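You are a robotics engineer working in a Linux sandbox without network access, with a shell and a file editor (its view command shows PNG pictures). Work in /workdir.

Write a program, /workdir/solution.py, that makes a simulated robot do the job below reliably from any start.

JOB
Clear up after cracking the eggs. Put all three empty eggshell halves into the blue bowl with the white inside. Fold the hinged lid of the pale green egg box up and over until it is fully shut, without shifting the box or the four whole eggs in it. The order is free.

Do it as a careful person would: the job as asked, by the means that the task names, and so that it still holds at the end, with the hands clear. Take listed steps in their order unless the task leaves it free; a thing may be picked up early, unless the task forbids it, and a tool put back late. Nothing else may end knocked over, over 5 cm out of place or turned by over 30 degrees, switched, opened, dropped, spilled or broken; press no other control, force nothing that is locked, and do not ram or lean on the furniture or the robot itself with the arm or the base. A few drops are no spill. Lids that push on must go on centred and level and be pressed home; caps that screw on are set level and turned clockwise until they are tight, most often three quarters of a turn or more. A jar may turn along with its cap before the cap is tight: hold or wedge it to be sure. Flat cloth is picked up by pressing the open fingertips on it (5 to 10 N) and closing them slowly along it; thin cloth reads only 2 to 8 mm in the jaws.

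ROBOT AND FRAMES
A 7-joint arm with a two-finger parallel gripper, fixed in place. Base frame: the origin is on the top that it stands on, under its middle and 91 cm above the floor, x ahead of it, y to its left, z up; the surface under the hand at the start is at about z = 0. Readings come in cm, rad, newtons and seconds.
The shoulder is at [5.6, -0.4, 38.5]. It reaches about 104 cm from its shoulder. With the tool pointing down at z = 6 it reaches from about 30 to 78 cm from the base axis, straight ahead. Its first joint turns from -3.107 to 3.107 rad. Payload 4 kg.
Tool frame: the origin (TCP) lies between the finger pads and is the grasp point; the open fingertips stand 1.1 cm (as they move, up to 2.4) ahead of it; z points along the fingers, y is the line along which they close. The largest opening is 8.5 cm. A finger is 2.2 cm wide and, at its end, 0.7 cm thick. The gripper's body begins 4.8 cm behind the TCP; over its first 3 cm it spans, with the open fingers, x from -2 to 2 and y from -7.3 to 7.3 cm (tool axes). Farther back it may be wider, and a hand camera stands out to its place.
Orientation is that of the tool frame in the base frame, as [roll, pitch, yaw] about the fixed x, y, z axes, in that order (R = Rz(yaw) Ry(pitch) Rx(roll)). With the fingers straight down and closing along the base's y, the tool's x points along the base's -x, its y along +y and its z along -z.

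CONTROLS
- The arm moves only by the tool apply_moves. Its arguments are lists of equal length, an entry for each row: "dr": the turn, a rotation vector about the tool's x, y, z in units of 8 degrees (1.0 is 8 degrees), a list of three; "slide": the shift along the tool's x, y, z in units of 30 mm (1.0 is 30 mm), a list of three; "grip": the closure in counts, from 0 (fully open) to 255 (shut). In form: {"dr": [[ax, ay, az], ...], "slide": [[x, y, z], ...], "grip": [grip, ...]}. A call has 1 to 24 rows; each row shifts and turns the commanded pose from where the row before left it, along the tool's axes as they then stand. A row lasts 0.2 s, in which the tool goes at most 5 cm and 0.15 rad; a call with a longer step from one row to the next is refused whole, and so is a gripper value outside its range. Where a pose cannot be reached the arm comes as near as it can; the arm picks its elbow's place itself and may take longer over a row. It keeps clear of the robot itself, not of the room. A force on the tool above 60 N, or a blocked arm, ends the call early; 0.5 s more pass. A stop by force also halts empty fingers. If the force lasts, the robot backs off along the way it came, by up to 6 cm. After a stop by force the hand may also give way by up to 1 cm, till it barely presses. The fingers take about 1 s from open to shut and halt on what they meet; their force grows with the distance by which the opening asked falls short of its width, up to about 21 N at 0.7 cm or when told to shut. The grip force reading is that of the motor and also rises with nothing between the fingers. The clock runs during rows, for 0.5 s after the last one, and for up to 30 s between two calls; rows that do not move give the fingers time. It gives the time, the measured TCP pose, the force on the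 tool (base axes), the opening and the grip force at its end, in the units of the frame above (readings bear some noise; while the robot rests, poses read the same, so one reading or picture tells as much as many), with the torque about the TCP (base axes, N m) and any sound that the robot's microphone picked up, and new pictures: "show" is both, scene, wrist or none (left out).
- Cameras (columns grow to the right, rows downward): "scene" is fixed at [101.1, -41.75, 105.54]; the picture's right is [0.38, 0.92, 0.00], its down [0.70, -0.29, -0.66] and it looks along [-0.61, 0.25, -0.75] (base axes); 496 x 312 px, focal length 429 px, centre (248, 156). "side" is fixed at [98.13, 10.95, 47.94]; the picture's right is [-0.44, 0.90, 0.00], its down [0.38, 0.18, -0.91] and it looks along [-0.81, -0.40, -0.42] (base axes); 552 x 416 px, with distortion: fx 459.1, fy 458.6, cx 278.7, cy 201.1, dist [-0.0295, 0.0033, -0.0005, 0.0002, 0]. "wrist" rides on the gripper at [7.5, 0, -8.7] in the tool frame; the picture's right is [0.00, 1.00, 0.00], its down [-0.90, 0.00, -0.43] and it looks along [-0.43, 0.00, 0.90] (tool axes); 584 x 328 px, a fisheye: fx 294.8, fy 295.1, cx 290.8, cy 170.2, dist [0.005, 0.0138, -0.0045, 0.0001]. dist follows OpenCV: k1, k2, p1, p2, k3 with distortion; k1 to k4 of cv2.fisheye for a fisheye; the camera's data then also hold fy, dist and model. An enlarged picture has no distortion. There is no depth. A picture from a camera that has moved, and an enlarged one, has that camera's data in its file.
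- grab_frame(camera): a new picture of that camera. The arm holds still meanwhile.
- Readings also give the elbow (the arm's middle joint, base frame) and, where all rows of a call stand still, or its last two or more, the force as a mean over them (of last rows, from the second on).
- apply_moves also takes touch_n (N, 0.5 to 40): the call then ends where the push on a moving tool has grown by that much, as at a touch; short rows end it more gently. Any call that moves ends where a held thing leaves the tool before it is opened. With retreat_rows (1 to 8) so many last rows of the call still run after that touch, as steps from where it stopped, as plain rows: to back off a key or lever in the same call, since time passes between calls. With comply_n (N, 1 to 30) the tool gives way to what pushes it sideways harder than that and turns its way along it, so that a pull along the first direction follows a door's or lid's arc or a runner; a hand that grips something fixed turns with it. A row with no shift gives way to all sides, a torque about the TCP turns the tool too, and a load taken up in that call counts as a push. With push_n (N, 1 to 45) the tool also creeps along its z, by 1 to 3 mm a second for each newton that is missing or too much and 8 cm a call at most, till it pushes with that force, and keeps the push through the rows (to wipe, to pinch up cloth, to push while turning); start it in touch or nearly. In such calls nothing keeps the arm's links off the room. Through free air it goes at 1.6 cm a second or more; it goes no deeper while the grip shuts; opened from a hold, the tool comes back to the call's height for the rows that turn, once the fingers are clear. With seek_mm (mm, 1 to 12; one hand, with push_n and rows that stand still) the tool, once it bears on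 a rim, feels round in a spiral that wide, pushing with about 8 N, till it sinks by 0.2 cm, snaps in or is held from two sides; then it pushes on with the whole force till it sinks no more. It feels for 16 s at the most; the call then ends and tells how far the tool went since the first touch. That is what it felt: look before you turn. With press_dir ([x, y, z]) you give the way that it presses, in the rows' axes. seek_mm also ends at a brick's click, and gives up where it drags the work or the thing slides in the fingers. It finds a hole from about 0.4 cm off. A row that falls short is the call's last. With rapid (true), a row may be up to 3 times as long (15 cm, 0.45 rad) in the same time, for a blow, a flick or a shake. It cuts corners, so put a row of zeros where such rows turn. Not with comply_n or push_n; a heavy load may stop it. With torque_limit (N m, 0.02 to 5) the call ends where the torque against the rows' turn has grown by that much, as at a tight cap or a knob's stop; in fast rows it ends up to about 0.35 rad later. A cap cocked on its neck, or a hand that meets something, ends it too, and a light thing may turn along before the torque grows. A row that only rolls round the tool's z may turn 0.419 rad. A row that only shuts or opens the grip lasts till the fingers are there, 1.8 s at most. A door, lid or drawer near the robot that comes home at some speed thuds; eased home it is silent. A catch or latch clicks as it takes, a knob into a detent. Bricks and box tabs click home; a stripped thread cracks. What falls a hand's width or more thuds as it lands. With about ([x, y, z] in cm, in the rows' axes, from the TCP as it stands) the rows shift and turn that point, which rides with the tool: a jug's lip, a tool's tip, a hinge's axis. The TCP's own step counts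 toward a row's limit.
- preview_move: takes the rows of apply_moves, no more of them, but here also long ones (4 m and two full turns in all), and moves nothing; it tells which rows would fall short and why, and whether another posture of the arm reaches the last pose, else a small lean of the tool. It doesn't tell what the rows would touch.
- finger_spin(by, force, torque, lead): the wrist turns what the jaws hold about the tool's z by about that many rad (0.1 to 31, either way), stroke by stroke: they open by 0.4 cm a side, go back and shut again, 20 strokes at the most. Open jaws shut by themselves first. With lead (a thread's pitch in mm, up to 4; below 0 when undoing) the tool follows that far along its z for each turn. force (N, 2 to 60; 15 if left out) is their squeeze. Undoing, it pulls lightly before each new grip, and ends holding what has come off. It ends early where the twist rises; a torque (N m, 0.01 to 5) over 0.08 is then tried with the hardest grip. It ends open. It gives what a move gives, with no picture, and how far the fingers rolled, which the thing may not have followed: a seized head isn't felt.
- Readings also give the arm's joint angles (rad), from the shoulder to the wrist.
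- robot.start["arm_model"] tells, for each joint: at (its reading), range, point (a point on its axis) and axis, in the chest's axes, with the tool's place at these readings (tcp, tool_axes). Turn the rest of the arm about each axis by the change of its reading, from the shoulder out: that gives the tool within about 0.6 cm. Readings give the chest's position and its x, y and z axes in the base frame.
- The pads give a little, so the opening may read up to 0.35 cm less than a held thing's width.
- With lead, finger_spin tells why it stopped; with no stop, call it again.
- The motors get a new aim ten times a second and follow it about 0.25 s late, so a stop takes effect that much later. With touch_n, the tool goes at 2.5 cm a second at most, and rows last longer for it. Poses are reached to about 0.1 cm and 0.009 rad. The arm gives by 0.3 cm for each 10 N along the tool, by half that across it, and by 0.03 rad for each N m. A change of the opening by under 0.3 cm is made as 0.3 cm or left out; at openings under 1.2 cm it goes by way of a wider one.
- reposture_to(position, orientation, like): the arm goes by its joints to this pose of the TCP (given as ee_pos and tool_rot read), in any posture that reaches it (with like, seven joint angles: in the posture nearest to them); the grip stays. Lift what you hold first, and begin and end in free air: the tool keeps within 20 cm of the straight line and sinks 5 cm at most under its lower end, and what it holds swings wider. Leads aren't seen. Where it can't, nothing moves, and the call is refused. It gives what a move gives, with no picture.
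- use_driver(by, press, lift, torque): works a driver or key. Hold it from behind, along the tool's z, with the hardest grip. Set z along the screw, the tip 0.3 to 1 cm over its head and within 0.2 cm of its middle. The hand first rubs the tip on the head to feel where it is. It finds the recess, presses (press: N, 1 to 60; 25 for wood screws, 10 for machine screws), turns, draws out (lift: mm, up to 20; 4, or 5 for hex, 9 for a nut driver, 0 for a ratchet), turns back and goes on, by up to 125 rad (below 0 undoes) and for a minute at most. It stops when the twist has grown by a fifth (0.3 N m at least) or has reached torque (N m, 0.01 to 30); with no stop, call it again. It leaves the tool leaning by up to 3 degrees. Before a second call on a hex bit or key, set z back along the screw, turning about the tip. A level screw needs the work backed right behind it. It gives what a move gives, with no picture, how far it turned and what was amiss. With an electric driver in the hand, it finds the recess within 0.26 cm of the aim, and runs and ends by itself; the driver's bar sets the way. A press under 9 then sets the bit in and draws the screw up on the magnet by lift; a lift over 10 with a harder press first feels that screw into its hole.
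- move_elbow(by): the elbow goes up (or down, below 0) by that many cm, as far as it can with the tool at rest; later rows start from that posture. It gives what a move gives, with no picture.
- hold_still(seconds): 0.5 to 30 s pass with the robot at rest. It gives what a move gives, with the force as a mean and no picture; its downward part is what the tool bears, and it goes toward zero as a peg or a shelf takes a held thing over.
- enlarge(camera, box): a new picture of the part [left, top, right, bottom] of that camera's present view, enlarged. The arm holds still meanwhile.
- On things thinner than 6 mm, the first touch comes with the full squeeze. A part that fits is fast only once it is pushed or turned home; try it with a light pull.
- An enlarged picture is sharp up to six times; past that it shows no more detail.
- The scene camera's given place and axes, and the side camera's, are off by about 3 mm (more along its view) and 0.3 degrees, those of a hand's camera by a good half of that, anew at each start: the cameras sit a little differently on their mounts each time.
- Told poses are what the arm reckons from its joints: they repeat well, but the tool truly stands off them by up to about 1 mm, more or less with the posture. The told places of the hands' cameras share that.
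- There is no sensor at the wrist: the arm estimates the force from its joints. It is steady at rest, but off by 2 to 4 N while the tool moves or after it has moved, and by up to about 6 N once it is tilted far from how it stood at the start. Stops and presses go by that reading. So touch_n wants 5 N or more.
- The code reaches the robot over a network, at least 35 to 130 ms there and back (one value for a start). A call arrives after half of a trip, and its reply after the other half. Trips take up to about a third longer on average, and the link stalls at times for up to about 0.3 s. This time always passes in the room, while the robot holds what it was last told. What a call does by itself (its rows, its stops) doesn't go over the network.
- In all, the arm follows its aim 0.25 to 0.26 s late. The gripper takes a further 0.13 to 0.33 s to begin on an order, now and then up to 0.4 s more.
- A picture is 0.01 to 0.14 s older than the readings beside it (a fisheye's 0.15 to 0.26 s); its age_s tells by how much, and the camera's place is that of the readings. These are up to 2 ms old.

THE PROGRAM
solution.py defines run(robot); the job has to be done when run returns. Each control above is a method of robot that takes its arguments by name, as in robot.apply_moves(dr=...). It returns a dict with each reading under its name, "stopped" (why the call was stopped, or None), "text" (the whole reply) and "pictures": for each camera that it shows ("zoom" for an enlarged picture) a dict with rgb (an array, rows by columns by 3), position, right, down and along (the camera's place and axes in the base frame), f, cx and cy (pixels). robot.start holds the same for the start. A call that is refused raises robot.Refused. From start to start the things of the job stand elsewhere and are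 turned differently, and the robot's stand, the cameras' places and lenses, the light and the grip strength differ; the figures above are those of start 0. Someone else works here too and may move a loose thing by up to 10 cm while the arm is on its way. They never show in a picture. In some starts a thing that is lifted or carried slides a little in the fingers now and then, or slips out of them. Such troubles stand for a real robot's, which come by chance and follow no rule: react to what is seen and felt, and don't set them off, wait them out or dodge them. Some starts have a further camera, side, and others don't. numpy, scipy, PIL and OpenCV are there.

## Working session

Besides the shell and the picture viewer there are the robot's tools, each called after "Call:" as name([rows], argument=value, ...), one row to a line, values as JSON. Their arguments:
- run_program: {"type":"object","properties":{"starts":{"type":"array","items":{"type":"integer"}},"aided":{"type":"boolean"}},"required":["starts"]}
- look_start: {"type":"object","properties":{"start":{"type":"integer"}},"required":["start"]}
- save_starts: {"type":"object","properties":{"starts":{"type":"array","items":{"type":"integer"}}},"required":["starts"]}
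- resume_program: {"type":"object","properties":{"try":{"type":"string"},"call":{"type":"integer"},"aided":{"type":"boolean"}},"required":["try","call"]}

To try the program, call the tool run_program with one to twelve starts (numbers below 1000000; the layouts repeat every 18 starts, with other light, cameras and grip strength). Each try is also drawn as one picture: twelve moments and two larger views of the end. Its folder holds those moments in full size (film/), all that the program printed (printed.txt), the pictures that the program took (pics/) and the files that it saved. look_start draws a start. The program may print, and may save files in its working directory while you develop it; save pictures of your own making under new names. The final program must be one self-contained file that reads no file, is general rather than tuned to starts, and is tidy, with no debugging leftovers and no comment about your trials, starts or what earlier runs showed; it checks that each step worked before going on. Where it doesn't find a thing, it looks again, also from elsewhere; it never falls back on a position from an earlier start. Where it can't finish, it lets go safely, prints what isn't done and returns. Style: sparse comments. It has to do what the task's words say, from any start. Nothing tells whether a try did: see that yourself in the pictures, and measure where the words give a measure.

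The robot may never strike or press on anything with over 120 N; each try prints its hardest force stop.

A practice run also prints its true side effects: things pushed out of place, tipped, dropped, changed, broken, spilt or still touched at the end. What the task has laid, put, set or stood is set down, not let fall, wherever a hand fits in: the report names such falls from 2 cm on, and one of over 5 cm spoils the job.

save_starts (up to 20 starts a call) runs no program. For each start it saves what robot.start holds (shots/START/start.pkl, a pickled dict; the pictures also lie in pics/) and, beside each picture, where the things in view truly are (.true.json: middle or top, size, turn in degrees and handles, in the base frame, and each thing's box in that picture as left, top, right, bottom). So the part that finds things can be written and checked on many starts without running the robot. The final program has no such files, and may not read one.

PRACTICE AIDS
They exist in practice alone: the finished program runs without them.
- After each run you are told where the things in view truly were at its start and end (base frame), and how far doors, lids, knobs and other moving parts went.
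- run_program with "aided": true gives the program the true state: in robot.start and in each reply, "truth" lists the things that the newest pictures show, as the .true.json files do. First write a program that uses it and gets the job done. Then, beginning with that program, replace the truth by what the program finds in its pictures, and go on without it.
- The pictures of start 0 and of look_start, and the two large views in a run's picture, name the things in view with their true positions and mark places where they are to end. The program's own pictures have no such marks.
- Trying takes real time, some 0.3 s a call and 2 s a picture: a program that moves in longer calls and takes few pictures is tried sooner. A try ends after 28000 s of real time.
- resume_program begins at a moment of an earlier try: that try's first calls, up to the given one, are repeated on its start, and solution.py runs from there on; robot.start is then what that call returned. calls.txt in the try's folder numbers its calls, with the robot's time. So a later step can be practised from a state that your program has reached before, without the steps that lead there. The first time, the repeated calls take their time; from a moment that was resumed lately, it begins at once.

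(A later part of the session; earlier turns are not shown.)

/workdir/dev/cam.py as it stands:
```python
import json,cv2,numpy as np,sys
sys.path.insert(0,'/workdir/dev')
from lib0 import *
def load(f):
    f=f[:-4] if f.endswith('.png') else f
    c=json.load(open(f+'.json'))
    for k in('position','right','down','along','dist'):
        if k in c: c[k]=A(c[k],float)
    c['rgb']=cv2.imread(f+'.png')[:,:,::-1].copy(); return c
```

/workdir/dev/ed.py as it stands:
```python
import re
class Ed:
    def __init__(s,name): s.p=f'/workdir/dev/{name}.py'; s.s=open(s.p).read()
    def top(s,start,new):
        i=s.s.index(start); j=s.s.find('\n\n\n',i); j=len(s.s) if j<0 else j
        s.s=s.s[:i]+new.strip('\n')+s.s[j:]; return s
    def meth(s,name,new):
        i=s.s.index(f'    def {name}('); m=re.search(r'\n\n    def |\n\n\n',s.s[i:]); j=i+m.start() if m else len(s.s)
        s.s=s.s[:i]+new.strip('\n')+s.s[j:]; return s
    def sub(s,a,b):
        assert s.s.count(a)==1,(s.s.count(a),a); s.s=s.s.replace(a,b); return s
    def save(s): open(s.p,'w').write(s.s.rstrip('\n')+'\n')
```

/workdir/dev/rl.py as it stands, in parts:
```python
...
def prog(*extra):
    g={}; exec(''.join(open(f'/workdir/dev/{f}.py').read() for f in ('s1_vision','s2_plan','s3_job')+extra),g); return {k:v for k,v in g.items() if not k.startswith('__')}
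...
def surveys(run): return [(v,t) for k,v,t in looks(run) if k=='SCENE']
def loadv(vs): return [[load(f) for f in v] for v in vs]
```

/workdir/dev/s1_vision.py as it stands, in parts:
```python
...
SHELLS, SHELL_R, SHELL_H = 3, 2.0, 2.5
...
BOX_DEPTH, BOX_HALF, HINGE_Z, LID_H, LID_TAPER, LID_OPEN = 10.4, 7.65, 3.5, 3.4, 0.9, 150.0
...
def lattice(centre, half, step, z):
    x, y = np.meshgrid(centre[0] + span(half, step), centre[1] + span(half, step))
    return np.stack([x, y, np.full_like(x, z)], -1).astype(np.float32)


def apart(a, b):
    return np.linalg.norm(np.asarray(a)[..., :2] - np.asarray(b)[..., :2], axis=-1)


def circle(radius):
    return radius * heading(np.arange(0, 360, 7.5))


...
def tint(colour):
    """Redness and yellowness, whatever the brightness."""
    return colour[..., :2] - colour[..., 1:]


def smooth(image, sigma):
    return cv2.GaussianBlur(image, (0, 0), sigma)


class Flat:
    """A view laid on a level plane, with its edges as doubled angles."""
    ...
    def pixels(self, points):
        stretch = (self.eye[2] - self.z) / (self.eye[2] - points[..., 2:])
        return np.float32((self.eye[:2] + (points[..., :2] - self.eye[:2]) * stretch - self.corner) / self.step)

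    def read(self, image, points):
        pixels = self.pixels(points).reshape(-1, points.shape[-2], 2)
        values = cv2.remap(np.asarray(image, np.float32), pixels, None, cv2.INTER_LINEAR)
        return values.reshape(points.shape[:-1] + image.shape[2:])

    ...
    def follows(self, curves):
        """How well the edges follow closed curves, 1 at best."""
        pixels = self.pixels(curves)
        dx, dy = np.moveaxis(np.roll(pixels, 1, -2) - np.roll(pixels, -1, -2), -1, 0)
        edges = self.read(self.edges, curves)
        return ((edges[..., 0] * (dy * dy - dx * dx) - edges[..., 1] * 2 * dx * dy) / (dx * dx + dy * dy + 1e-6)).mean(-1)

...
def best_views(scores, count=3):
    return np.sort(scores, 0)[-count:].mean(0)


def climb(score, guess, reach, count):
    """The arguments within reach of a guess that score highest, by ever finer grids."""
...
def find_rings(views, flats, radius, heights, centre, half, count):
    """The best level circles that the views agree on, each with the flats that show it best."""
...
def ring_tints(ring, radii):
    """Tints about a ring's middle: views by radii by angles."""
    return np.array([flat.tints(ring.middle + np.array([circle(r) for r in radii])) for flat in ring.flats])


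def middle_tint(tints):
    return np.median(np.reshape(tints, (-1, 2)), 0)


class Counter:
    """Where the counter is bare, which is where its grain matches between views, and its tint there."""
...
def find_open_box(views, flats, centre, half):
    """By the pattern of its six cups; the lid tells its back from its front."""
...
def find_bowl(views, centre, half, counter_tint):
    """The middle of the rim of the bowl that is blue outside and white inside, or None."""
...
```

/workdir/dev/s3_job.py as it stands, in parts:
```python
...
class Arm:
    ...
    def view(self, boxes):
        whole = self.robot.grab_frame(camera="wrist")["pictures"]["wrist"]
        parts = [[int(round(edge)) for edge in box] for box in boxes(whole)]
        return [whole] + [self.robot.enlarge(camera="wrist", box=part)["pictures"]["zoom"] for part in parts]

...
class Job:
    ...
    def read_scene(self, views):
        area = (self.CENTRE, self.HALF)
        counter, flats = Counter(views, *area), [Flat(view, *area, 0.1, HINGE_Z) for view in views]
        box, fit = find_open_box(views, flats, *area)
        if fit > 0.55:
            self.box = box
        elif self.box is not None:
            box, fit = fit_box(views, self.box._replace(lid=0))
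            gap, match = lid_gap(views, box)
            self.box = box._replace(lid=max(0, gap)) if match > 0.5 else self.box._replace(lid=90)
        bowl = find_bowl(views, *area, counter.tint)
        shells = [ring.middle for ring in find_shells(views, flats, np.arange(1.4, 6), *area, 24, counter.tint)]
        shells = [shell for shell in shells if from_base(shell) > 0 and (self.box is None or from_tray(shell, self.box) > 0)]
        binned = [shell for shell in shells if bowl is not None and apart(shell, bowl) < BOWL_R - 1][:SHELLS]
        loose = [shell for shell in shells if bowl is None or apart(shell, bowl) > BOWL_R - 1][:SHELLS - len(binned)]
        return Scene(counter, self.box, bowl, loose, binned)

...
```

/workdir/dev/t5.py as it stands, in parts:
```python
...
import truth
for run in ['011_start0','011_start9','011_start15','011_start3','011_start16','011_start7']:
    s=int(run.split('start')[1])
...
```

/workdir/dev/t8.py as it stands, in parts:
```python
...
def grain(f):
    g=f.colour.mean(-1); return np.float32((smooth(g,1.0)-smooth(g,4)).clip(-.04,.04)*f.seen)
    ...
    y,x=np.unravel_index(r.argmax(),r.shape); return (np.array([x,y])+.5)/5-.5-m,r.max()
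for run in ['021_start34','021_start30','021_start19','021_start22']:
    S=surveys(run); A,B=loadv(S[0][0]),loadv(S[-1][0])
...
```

```bash
cd /workdir/dev
python3 - <<'EOF'
from ed import Ed
e=Ed('s1_vision')
e.sub('''    def tints(self, points):''','''    def grain(self):
        grey = self.colour.mean(-1)
        return np.clip(smooth(grey, 1) - smooth(grey, 3.5), -0.04, 0.04) * self.seen

    def tints(self, points):''')
e.sub('''Ring = namedtuple(''','''def remounted(view, error):
    """A view with the camera's place put right by a shift along its right and down axes."""
    shift = error @ np.array([view[0]["right"], view[0]["down"]])
    return [dict(picture, position=picture["position"] + shift) for picture in view]


def mount_error(views, centre):
    """The shift of the camera that makes the counter's grain match from view to view."""
    flats, points = [Flat(view, centre, 26, 0.12, 0.0) for view in views], lattice(centre, 25, 0.25, 0)
    grains = [flat.grain() for flat in flats]
    axes = np.array([[view[0]["right"], view[0]["down"]] for view in views]) * [1, 1, 0]

    def match(error):
        seen = np.array([flat.read(grain, points - np.float32(error @ a)) for flat, grain, a in zip(flats, grains, axes)])
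        return (seen[1:] * seen[:-1]).sum()

    return climb(lambda trials: [match(trial) for trial in trials], np.zeros(2), (0.9, 0.9), 7)


Ring = namedtuple(''').save()
EOF
cat > t9.py <<'EOF'
from rl import *
import cv2,truth,pickle,time
from multiprocessing import Pool
globals().update(prog())
def job(a):
    run,k=a; vs,T=surveys(run)[k]; V=loadv(vs); t0=time.time()
    e=mount_error(V,(24,-18)); dt=time.time()-t0
    V=[remounted(v,e) for v in V]; area=((24.,-18.),46.)
    counter,flats=Counter(V,*area),[Flat(v,*area,.1,HINGE_Z) for v in V]
    out=[]
    for r in find_rings(V,flats,SHELL_R,np.arange(0.4,6),*area,30):
        if r.score<.33: continue
        t=ring_tints(r,(.5,1,1.4)); mid=middle_tint(t)-counter.tint
        allt=ring_tints(r,np.arange(.2,2.7,.1))-counter.tint
        brown=((allt[...,0]>.07)&(allt[...,1]>.17)&(allt[...,1]<.7)).mean((1,2))
        near=[x for x in T if x['name']=='egg shell' and apart(x['centre'],r.middle)<1.5]
        c=(apart(counter.points,r.middle)<1.5); 
        out.append(dict(p=r.middle,s=r.score,mid=mid,brown=brown,true=near[0] if near else None,bare=counter.bare[c].mean() if c.any() else 0))
    bowl=find_bowl(V,*area,counter.tint)
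    return dict(run=run,k=k,e=e,dt=dt,rings=out,T=T,bowl=bowl,box=find_open_box(V,flats,*area),bare=counter.bare.mean())
jobs=[(r,k) for r in ['021_start%d'%s for s in (19,22,24,28,30,31,32,34)] for k in (0,1)]+[(f'011_start{s}',k) for s in (0,3,7,9,15,16) for k in (0,2,4)]+[('011_start7',k) for k in (1,3,5,6)]
if __name__=='__main__':
    R=Pool(2).map(job,jobs)
    for r in R: r['box']=(tuple(r['box'][0]),r['box'][1])
    pickle.dump(R,open('/tmp/t9.pkl','wb'))
EOF
time python3 t9.py; cat > t9b.py <<'EOF'
import pickle,numpy as np
np.set_printoptions(precision=2,suppress=True,linewidth=200)
R=pickle.load(open('/tmp/t9.pkl','rb'))
for r in R:
    tb=[t['centre'] for t in r['T'] if t['name']=='egg bowl'][0]; bx=[t['centre'] for t in r['T'] if t['name']=='egg box'][0]
    s=f"{r['run'][4:]}.{r['k']} e{r['e']} bowl {np.linalg.norm(r['bowl'][:2]-tb[:2]) if r['bowl'] is not None else -1:.2f} box {r['box'][1]:.2f} |"
    for t in r['T']:
        if t['name']!='egg shell': continue
        m=[x for x in r['rings'] if x['true'] and x['true']['centre']==t['centre']]
        inb='b' if np.hypot(*np.subtract(t['centre'],tb)[:2])<7 else ''
        s+=f" {inb}{t['tilt']}:"+(f"{m[0]['s']:.2f} d{np.hypot(*(m[0]['p']-t['centre'])[:2]):.1f} z{m[0]['p'][2]-t['foot_top_z'][1]:+.1f} b{m[0]['brown'].max():.2f}" if m else 'MISS')
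    print(s)
EOF
python3 t9b.py
```

```text
start19.0 e[-0.   -0.08] bowl 0.11 box 0.77 | 0:0.82 d0.1 z-0.1 b0.18 0:0.75 d0.2 z-0.0 b0.07 0:0.80 d0.2 z-0.0 b0.05
start19.1 e[-0.   -0.05] bowl 0.14 box 0.78 | 180:0.63 d0.2 z-2.4 b0.73 0:0.75 d0.2 z-0.0 b0.06 0:0.79 d0.2 z-0.0 b0.05
start22.0 e[ 0.3  -0.08] bowl 0.25 box 0.79 | 0:0.83 d0.2 z-0.1 b0.12 0:0.67 d0.1 z-0.2 b0.03 0:0.81 d0.2 z+0.2 b0.03
start22.1 e[0.34 0.04] bowl 0.18 box 0.78 | 0:0.84 d0.2 z-0.2 b0.12 52:0.62 d0.8 z-1.6 b0.22 57:0.38 d0.7 z-2.5 b0.43
start24.0 e[-0.18 -0.42] bowl 0.23 box 0.82 | 0:0.81 d0.4 z-0.0 b0.13 0:0.76 d0.2 z-0.1 b0.05 0:0.78 d0.2 z+0.0 b0.07
start24.1 e[-0.18 -0.42] bowl 0.23 box 0.82 | 0:0.79 d0.4 z-0.2 b0.13 56:0.57 d0.8 z-3.3 b0.04 56:0.52 d0.9 z-2.6 b0.59
start28.0 e[ 0.18 -0.42] bowl 0.57 box 0.78 | 0:0.77 d0.6 z-0.1 b0.10 0:0.76 d0.2 z-0.1 b0.06 0:0.69 d0.4 z-0.1 b0.03
start28.1 e[ 0.18 -0.38] bowl 0.60 box 0.80 | 56:0.54 d0.9 z-2.6 b0.39 0:0.77 d0.2 z-0.1 b0.05 0:0.70 d0.4 z-0.0 b0.03
start30.0 e[0.22 0.55] bowl 0.22 box 0.78 | 0:0.80 d0.3 z+0.1 b0.11 0:0.82 d0.3 z-0.1 b0.04 0:MISS
start30.1 e[0.25 0.55] bowl 0.37 box 0.77 | 0:0.80 d0.4 z+0.0 b0.13 35:0.55 d0.6 z-2.1 b0.20 0:MISS
start31.0 e[-0.05 -0.18] bowl 0.13 box 0.83 | 0:0.76 d0.2 z-0.0 b0.09 0:0.77 d0.0 z-0.1 b0.04 0:0.82 d0.2 z-0.0 b0.05
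start31.1 e[-0.12 -0.14] bowl 0.07 box 0.81 | 0:0.74 d0.1 z+0.0 b0.10 180:0.66 d0.1 z-2.1 b0.39 0:0.81 d0.2 z-0.0 b0.05
start32.0 e[-0.    0.07] bowl 0.14 box 0.78 | 0:0.80 d0.2 z+0.0 b0.09 0:0.76 d0.2 z-0.1 b0.05 0:0.81 d0.2 z-0.1 b0.03
start32.1 e[0.04 0.07] bowl 0.16 box 0.79 | 0:0.80 d0.3 z+0.0 b0.09 0:0.76 d0.2 z-0.1 b0.05 56:0.71 d0.8 z-2.9 b0.33
start34.0 e[-0.53  0.18] bowl 0.12 box 0.81 | 0:0.77 d0.2 z-0.0 b0.09 0:0.62 d0.1 z+0.1 b0.01 0:0.79 d0.2 z-0.0 b0.05
start34.1 e[-0.53  0.13] bowl 0.16 box 0.81 | 0:0.80 d0.2 z-0.0 b0.09 0:0.61 d0.1 z+0.0 b0.01 56:0.36 d0.4 z-2.6 b0.20
start0.0 e[-0.18 -0.3 ] bowl 0.07 box 0.81 | 0:0.84 d0.3 z-0.1 b0.08 0:0.82 d0.1 z-0.1 b0.02 0:0.52 d0.1 z-0.0 b0.01
start0.2 e[-0.18 -0.3 ] bowl 0.08 box 0.80 | b0:0.76 d0.1 z-0.1 b0.04 b3:0.75 d0.2 z-0.0 b0.03 0:MISS
start0.4 e[-0.14 -0.3 ] bowl 0.15 box 0.16 | b0:0.75 d0.1 z-0.2 b0.04 b3:0.78 d0.2 z-0.1 b0.04 b0:0.72 d0.1 z-0.2 b0.02
start3.0 e[-0.08 -0.18] bowl 0.07 box 0.80 | 0:0.80 d0.2 z+0.0 b0.12 0:0.75 d0.1 z-0.1 b0.04 0:0.81 d0.1 z-0.1 b0.06
start3.2 e[-0.08 -0.18] bowl 0.09 box 0.18 | b0:0.80 d0.1 z-0.1 b0.00 0:0.71 d0.1 z-0.0 b0.05 0:0.77 d0.3 z+0.2 b0.11
start3.4 e[-0.18 -0.08] bowl 0.09 box 0.16 | b0:0.79 d0.2 z-0.0 b0.03 b32:0.59 d0.4 z-1.9 b0.08 b0:0.80 d0.1 z+0.2 b0.04
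start7.0 e[-0.12  0.3 ] bowl 0.33 box 0.73 | 0:0.75 d0.3 z-0.2 b0.08 0:0.61 d0.4 z-0.1 b0.01 0:0.79 d0.3 z+0.0 b0.06
start7.2 e[-0.08  0.22] bowl 0.31 box 0.18 | b0:MISS 0:0.58 d0.3 z-0.1 b0.01 0:0.71 d0.3 z-0.1 b0.09
start7.4 e[-0.05  0.3 ] bowl 0.33 box 0.18 | b5:0.41 d0.9 z-3.5 b0.04 b55:0.33 d0.3 z-2.3 b0.02 b56:MISS
start9.0 e[-0.    0.12] bowl 0.11 box 0.81 | 0:0.87 d0.1 z-0.1 b0.09 0:0.71 d0.1 z+0.1 b0.04 0:MISS
start9.2 e[0.04 0.12] bowl 0.14 box 0.80 | b2:0.66 d0.2 z-0.1 b0.16 b0:0.73 d0.1 z-0.2 b0.03 0:MISS
start9.4 e[0.07 0.12] bowl 0.18 box 0.18 | b0:0.67 d0.2 z-0.1 b0.17 b0:0.76 d0.1 z-0.0 b0.05 b2:0.56 d0.3 z+0.1 b0.14
start15.0 e[-0.14  0.04] bowl 0.20 box 0.83 | 0:0.89 d0.1 z+0.0 b0.10 0:0.86 d0.2 z-0.0 b0.08 0:0.78 d0.2 z+0.2 b0.02
start15.2 e[-0.12 -0.  ] bowl 0.22 box 0.82 | b1:0.74 d0.1 z-0.0 b0.02 b3:0.71 d0.3 z+0.0 b0.02 0:0.78 d0.2 z+0.1 b0.02
start15.4 e[-0.14  0.04] bowl 0.19 box 0.16 | b1:0.76 d0.1 z+0.1 b0.04 b3:0.69 d0.2 z+0.1 b0.03 b2:0.75 d0.2 z-0.0 b0.01
start16.0 e[ 0.13 -0.12] bowl 0.06 box 0.80 | 0:0.76 d0.1 z+0.1 b0.08 0:0.60 d0.0 z+0.0 b0.01 0:0.78 d0.2 z+0.1 b0.05
start16.2 e[ 0.16 -0.18] bowl 0.14 box 0.13 | b0:0.60 d0.2 z-0.2 b0.00 0:0.61 d0.1 z-0.0 b0.02 0:0.79 d0.2 z+0.0 b0.06
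start16.4 e[ 0.18 -0.12] bowl 0.05 box 0.14 | b0:0.65 d0.1 z-0.2 b0.01 0:0.63 d0.1 z+0.1 b0.02 b8:0.61 d0.2 z-0.4 b0.01
start7.1 e[-0.12  0.3 ] bowl 0.38 box 0.18 | 0:0.76 d0.2 z-0.3 b0.09 0:0.63 d0.3 z-0.1 b0.01 0:0.79 d0.3 z-0.0 b0.05
start7.3 e[-0.08  0.25] bowl 0.33 box 0.19 | b6:0.48 d0.4 z-0.5 b0.06 0:0.63 d0.3 z-0.1 b0.01 b55:MISS
start7.5 e[-0.17  0.3 ] bowl 0.28 box 0.18 | b5:0.51 d0.5 z-0.3 b0.04 b55:0.34 d0.5 z-3.1 b0.02 b56:MISS
start7.6 e[-0.08  0.3 ] bowl 0.34 box 0.19 | b5:0.50 d0.4 z-0.7 b0.04 b55:MISS b56:MISS
real	2m26.911s
user	4m36.265s
sys	0m2.289s
```

```bash
cd /workdir/dev
cat > t10.py <<'EOF'
from rl import *
import cv2,pickle
from multiprocessing import Pool
globals().update(prog())
def job(a):
    run,k=a; vs,T=surveys(run)[k]; V=loadv(vs)
    e=mount_error(V,(24,-18)); V=[remounted(v,e) for v in V]
    ct=Counter(V,(24.,-18.),30.).tint
    b=np.array([t['centre'] for t in T if t['name']=='egg bowl'][0])
    n=sum(t['name']=='egg shell' and apart(t['centre'],b)<7 for t in T)
    V=sorted(V,key=lambda v:apart(v[0]['position'],b))[:2]; out=[]
    for v in V:
        f=Flat(v,b,7.5,.1,3.0); rgb=np.clip(np.exp(f.colour)-8,0,255).astype(np.uint8)
        y=tint(f.colour)[...,1]-ct[1]
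        out+=[rgb,cv2.applyColorMap(np.uint8(np.clip((y+.4)/.6,0,1)*255),cv2.COLORMAP_TURBO)[...,::-1]]
    im=np.ascontiguousarray(np.hstack(out)); cv2.putText(im,f'{run[9:]} n={n}',(2,12),0,.45,(255,0,0),1); return im
jobs=[('011_start0',1),('011_start0',4),('011_start3',0),('011_start3',4),('011_start7',2),('011_start7',4),('011_start9',2),('011_start9',4),('011_start15',4),('011_start16',5),('021_start22',0),('021_start24',0),('021_start28',0),('021_start31',0)]
R=Pool(2).map(job,jobs)
cv2.imwrite('v.png',np.vstack([np.hstack(R[i:i+2]) for i in range(0,len(R),2)])[...,::-1])
EOF
python3 t10.py
```

```text
(no output)
```

View /workdir/dev/v.png

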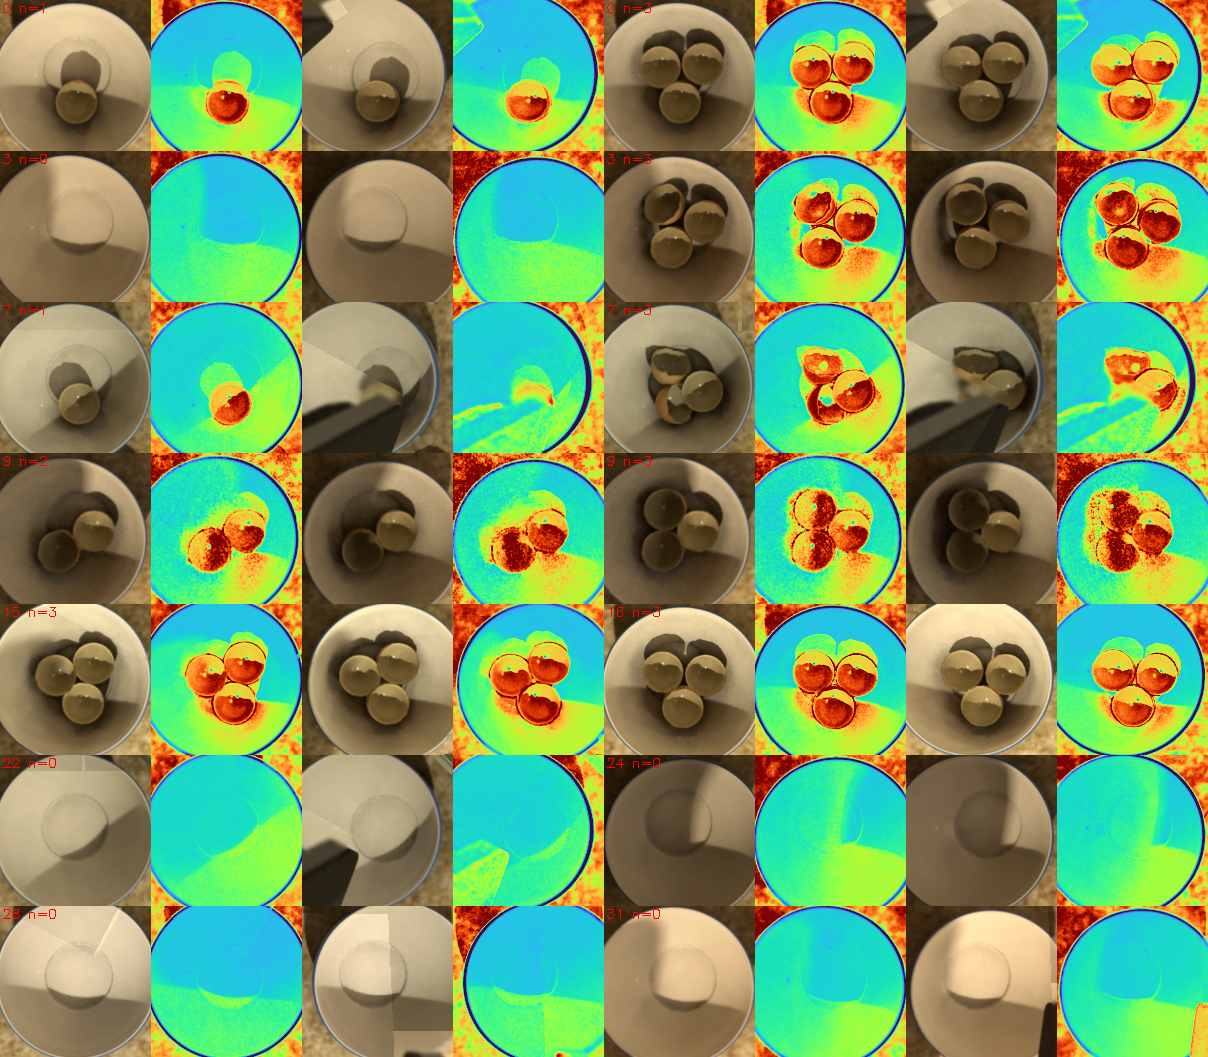

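```bash
cd /workdir/dev; cat > t11.py <<'EOF'
from rl import *
import cv2,pickle,time
from multiprocessing import Pool
globals().update(prog())
def rims(trials):
    turns=Rotation.from_rotvec(np.pad(trials[:,3:],((0,0),(0,1))),degrees=True).as_matrix()
    return np.float32(trials[:,None,:3]+circle(SHELL_R)[::2]@turns.transpose(0,2,1))
def fit_rim(views,guess):
    g=np.array([*guess,0,0.])
    for step,reach,count in ((0.2,(1.2,1.2,1.5,54,54),7),(0.07,(.3,.3,.5,14,14),5)):
        near=[Flat(v,g,4.5,step,g[2]) for v in views]
        g=climb(lambda tr: sum(f.follows(rims(tr)) for f in near),g,reach,count)
    return g,best_views([f.follows(rims(g[None]))[0] for f in near]),near
def job(a):
    run,k=a; vs,T=surveys(run)[k]; V=loadv(vs)
    e=mount_error(V,(24,-18)); V=[remounted(v,e) for v in V]; area=((24.,-18.),46.)
    counter,flats=Counter(V,*area),[Flat(v,*area,.1,HINGE_Z) for v in V]
    out=[];ims=[];t0=time.time()
    for r in find_rings(V,flats,SHELL_R,np.arange(1.4,6),*area,30):
        mid=middle_tint(ring_tints(r,(.5,1,1.4)))-counter.tint
        if r.score<.25 or not(-.1<mid[0]<.4 and -.15<mid[1]<.6): continue
        W=[v for v in V if any(np.allclose(f.eye,v[0]['position']) for f in r.flats)]
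        g,s,near=fit_rim(W,[*r.middle[:2],np.clip(r.middle[2],1.8,5)])
        tr=[x for x in T if x['name']=='egg shell' and apart(x['centre'],g)<2]
        bx=[t['centre'] for t in T if t['name']=='egg box'][0]
        if apart(bx,g)<7: continue
        if tr and tr[0]['tilt']<10 and s>.55: continue
        if not tr and s<.4: continue
        f=near[-1] if len(near)<3 else near[1]; im=np.clip((np.exp(f.colour)-8)*1.3,0,255).astype(np.uint8).copy()
        for p in f.pixels(rims(g[None]))[0]: cv2.circle(im,tuple(np.int32(p+.5).tolist()),1,(0,255,255),-1)
        cv2.putText(im,f"{run[9:]} {tr[0]['tilt'] if tr else 'F'} {r.score:.2f}>{s:.2f}",(2,11),0,.4,(255,255,255),1)
        cv2.putText(im,f"z{g[2]:.1f} t{np.hypot(*g[3:]):.0f} y{mid[1]:.2f}",(2,124),0,.4,(255,255,255),1)
        ims.append((bool(tr),im))
    return ims,time.time()-t0
jobs=[('021_start%d'%s,1) for s in (19,22,24,28,30,31,32,34)]+[('011_start7',k) for k in (2,4,6)]+[('011_start3',4),('011_start9',4),('011_start0',0)]
R=Pool(2).map(job,jobs); print([round(t) for _,t in R])
ims=[im for t in (1,0) for r,_ in R for tr,im in r if tr==t]; ims+=[ims[0]*0]*(-len(ims)%11)
cv2.imwrite('v.png',np.vstack([np.hstack(ims[i:i+11]) for i in range(0,len(ims),11)])[...,::-1])
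EOF
time python3 t11.py
```

```text
[9, 11, 9, 10, 9, 10, 9, 9, 11, 11, 11, 8, 8, 9]
real	1m32.918s
user	2m45.360s
sys	0m0.820s
```

View /workdir/dev/v.png

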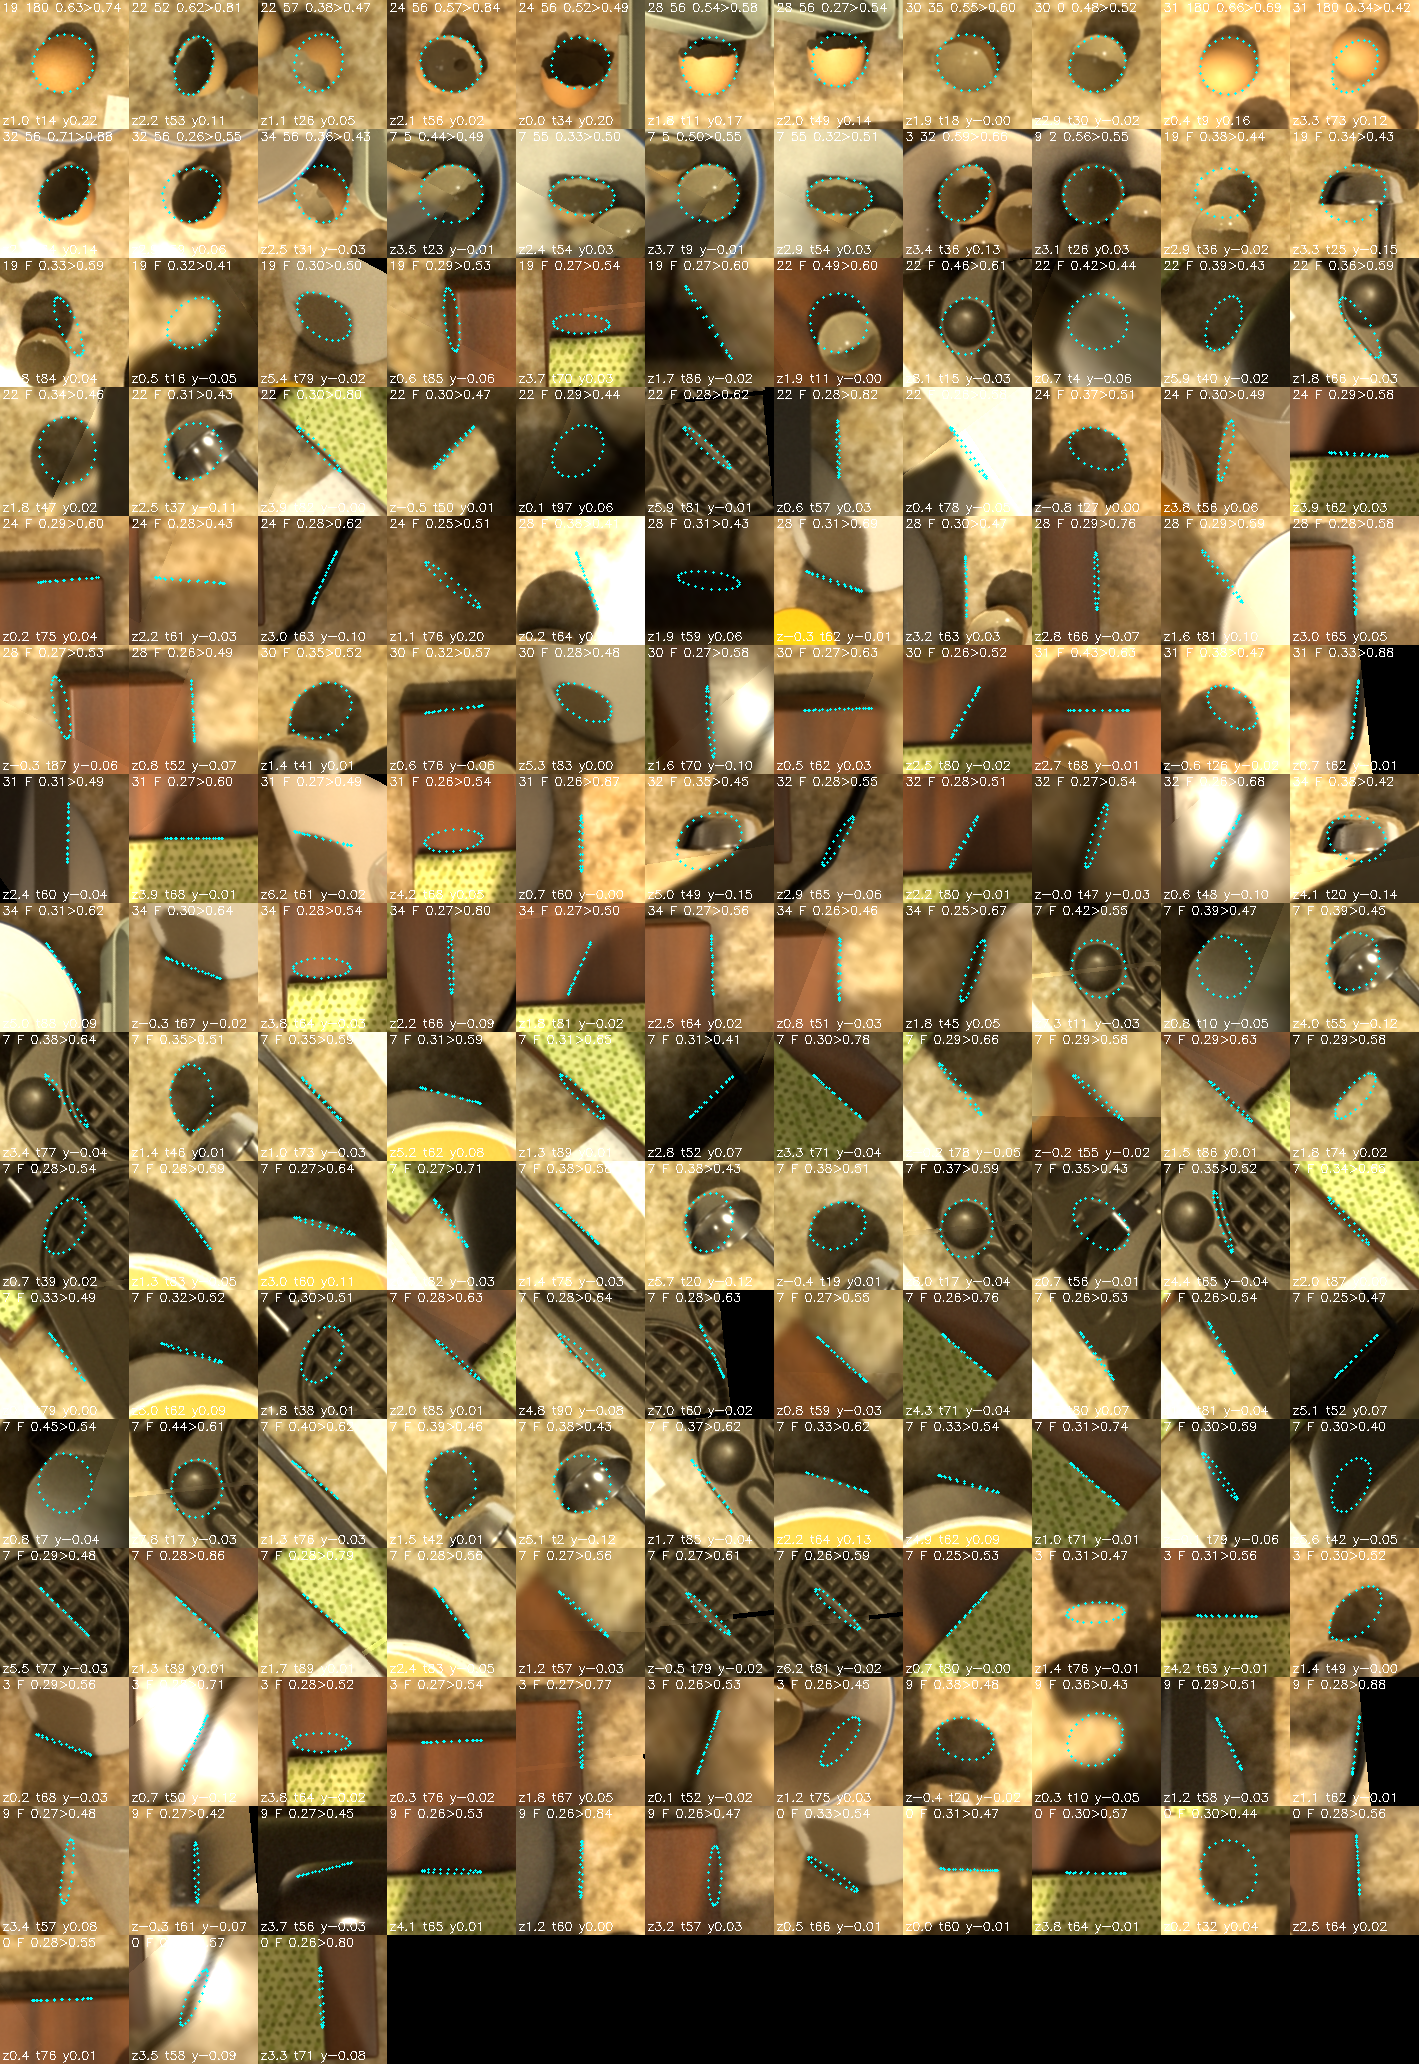

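```bash
cd /workdir/dev
cat > t9c.py <<'EOF'
import pickle,numpy as np
np.set_printoptions(precision=1,suppress=True,linewidth=200)
R=pickle.load(open('/tmp/t9.pkl','rb')); n=0
for r in R:
    bx=[t['centre'] for t in r['T'] if t['name']=='egg box'][0]
    tr=[x for x in r['rings'] if x['true']]
    for x in r['rings']:
        if x['true'] or np.hypot(*(x['p']-bx)[:2])<7: continue
        if not(-.08<x['mid'][0]<.3 and -.15<x['mid'][1]<.5): continue
        d=min(np.hypot(*(x['p']-y['p'])[:2]) for y in tr) if tr else 99
        n+=1
        if x['s']>.46 or x['brown'].max()>.06 or (2<x['p'][2]<6.2 and x['s']>.38): print(r['run'][4:],r['k'],x['p'],f"s{x['s']:.2f} t{x['mid'][0]:.2f},{x['mid'][1]:.2f} b{x['brown'].max():.2f}/{x['brown'].min():.2f} bare{x['bare']:.1f} d{d:.1f}")
print(n,len(R))
for r in R:
    for x in r['rings']:
        if x['true'] and x['true']['tilt']>20: print('T',r['run'][4:],x['true']['tilt'],x['p'],f"s{x['s']:.2f} t{x['mid'][0]:.2f},{x['mid'][1]:.2f} b{x['brown'].max():.2f}/{x['brown'].min():.2f} bare{x['bare']:.1f}")
EOF
python3 t9c.py; grep -h lid_gap ../runs/011_*/log.txt | tr -d '\n' | sed 's/  = lid_gap//g'
```

```text
start19 0 [ 47.3 -11.4   1.9] s0.46 t0.03,0.00 b0.18/0.04 bare0.0 d2.4
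start19 0 [ 43.  -12.7   2.3] s0.35 t0.20,-0.01 b0.15/0.05 bare0.0 d4.8
start19 0 [ 21.4 -19.    3. ] s0.34 t0.01,-0.02 b0.06/0.01 bare1.0 d2.9
start22 0 [59.6 -2.2  6.8] s0.47 t0.01,-0.02 b0.01/0.01 bare0.4 d31.3
start22 0 [ 35.7 -34.2   1.1] s0.38 t-0.01,-0.01 b0.19/0.09 bare0.0 d2.8
start22 0 [ 30.8 -18.9   2.2] s0.38 t0.04,0.06 b0.15/0.00 bare0.4 d2.5
start22 1 [ 35.8 -33.8   1.7] s0.49 t-0.00,-0.00 b0.09/0.06 bare0.0 d2.5
start22 1 [62.7  1.6  1.2] s0.36 t0.01,-0.03 b0.07/0.00 bare0.2 d42.1
start24 0 [17.3 -6.3  0.6] s0.38 t0.03,0.04 b0.12/0.03 bare1.0 d2.4
start28 1 [ 24.8 -21.4   4.8] s0.34 t0.04,-0.03 b0.07/0.00 bare0.9 d3.5
start30 0 [34.6  2.4  0.4] s0.60 t-0.02,-0.02 b0.05/0.00 bare0.2 d8.9
start30 0 [47.2 -7.4  1.9] s0.51 t0.17,-0.01 b0.13/0.07 bare0.1 d2.4
start30 0 [26.7  3.   1. ] s0.38 t0.03,0.05 b0.08/0.02 bare0.8 d2.3
start30 1 [34.6  2.4  0.4] s0.61 t-0.02,-0.02 b0.05/0.00 bare0.2 d12.8
start30 1 [47.3 -7.6  1.8] s0.49 t0.18,-0.00 b0.15/0.07 bare0.1 d2.5
start32 0 [ 19.  -12.    0.6] s0.40 t0.01,-0.00 b0.08/0.04 bare1.0 d2.3
start34 0 [24.4 -5.2  0.2] s0.41 t0.06,0.10 b0.16/0.03 bare1.0 d2.3
start34 0 [ 53.2 -11.7  -0.1] s0.36 t0.01,-0.00 b0.08/0.01 bare1.0 d4.4
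start34 1 [ 53.2 -11.7  -0.1] s0.37 t0.01,-0.01 b0.08/0.01 bare1.0 d4.4
start0 0 [55.  -5.2  1.9] s0.48 t0.08,-0.02 b0.05/0.00 bare0.0 d2.5
start3 0 [16.4 -7.4  0. ] s0.44 t0.04,0.04 b0.10/0.04 bare1.0 d2.2
start3 0 [17.7  1.4  0.5] s0.41 t0.03,-0.01 b0.11/0.01 bare0.8 d2.2
start3 2 [44.4 -6.7  3.3] s0.35 t0.24,0.11 b0.17/0.07 bare0.0 d2.4
start7 0 [55.7 -5.9  6.2] s0.40 t0.01,-0.03 b0.05/0.01 bare0.2 d42.5
start7 0 [25.2 -2.9  4.6] s0.39 t-0.02,-0.12 b0.00/0.00 bare0.0 d23.9
start7 0 [ 33.6 -47.    1.4] s0.36 t-0.01,-0.00 b0.31/0.04 bare0.4 d2.4
start7 2 [25.4 -3.1  4.6] s0.39 t-0.02,-0.12 b0.00/0.00 bare0.0 d27.8
start7 2 [ 33.8 -47.    1.6] s0.39 t-0.01,-0.00 b0.28/0.05 bare0.4 d2.3
start9 0 [ 26.8 -26.8   0.1] s0.60 t0.06,0.08 b0.29/0.05 bare0.6 d10.0
start9 0 [50.  -9.8  1.9] s0.52 t0.05,-0.01 b0.05/0.03 bare0.0 d2.5
start9 2 [ 26.7 -26.8  -0. ] s0.59 t0.05,0.07 b0.27/0.00 bare0.7 d12.2
start15 0 [ 49.6 -11.1   1.9] s0.46 t0.01,-0.03 b0.03/0.03 bare0.0 d2.5
start16 0 [ 53.1 -11.7   0. ] s0.37 t0.02,0.01 b0.08/0.02 bare1.0 d4.4
start16 2 [24.3 -5.2  0.3] s0.41 t0.06,0.08 b0.21/0.04 bare1.0 d2.3
start7 1 [ 33.7 -47.    1.4] s0.35 t-0.01,-0.00 b0.32/0.05 bare0.4 d2.3
start7 3 [ 53.1 -31.1   2.2] s0.34 t0.19,-0.03 b0.13/0.02 bare0.0 d48.5
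start7 3 [ 53.8 -10.1   0.2] s0.34 t0.11,0.22 b0.62/0.47 bare0.6 d50.0
start7 5 [ 53.6 -10.3   0.2] s0.35 t0.09,0.20 b0.53/0.35 bare1.0 d55.4
start7 6 [55.8 -6.2  6. ] s0.39 t0.01,-0.03 b0.05/0.02 bare0.2 d59.3
149 38
T start19 180 [24.3  1.3  0.7] s0.63 t0.13,0.22 b0.73/0.66 bare0.8
T start22 52 [ 21.2 -20.1   2.4] s0.62 t0.04,0.11 b0.22/0.04 bare0.0
T start22 57 [ 25.2 -17.9   1.5] s0.38 t0.05,0.05 b0.43/0.18 bare0.3
T start24 56 [17.1 -0.9  1.2] s0.57 t-0.00,0.02 b0.04/0.03 bare0.7
T start24 56 [ 27.1 -24.1   1.9] s0.52 t0.08,0.20 b0.59/0.13 bare0.4
T start28 56 [ 42.  -20.7   2. ] s0.54 t0.09,0.17 b0.39/0.25 bare0.1
T start30 35 [24.6 -5.6  1.7] s0.55 t-0.01,-0.00 b0.20/0.01 bare0.7
T start31 180 [ 24.9 -12.1   0.6] s0.66 t0.07,0.16 b0.39/0.29 bare0.9
T start32 56 [ 21.8 -10.8   1.6] s0.71 t0.06,0.14 b0.33/0.10 bare0.7
T start34 56 [ 33.3 -17.8   1.9] s0.36 t-0.03,-0.03 b0.20/0.05 bare0.1
T start3 32 [ 13.6 -25.5   2.6] s0.59 t0.03,0.13 b0.08/0.03 bare0.0
T start7 55 [ -1.  -34.5   3. ] s0.33 t0.01,0.03 b0.02/0.00 bare0.0
T start7 55 [ -0.8 -34.6   2.2] s0.34 t0.01,0.01 b0.02/0.00 bare0.0
 [-2.00 0.84] [-2.00 0.81] [-0.80 0.53] [3.50 0.43] [-2.00 0.76] [2.00 0.73] [2.30 0.75] [-0.50 0.88] [-1.70 0.54] [-0.80 0.93] [-0.50 0.93] [-0.80 0.80] [0.80 0.84] [0.00 0.90] [0.60 0.57] [-6.20 0.34] [-0.50 0.87] [-1.30 0.79] [1.10 0.92]
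```

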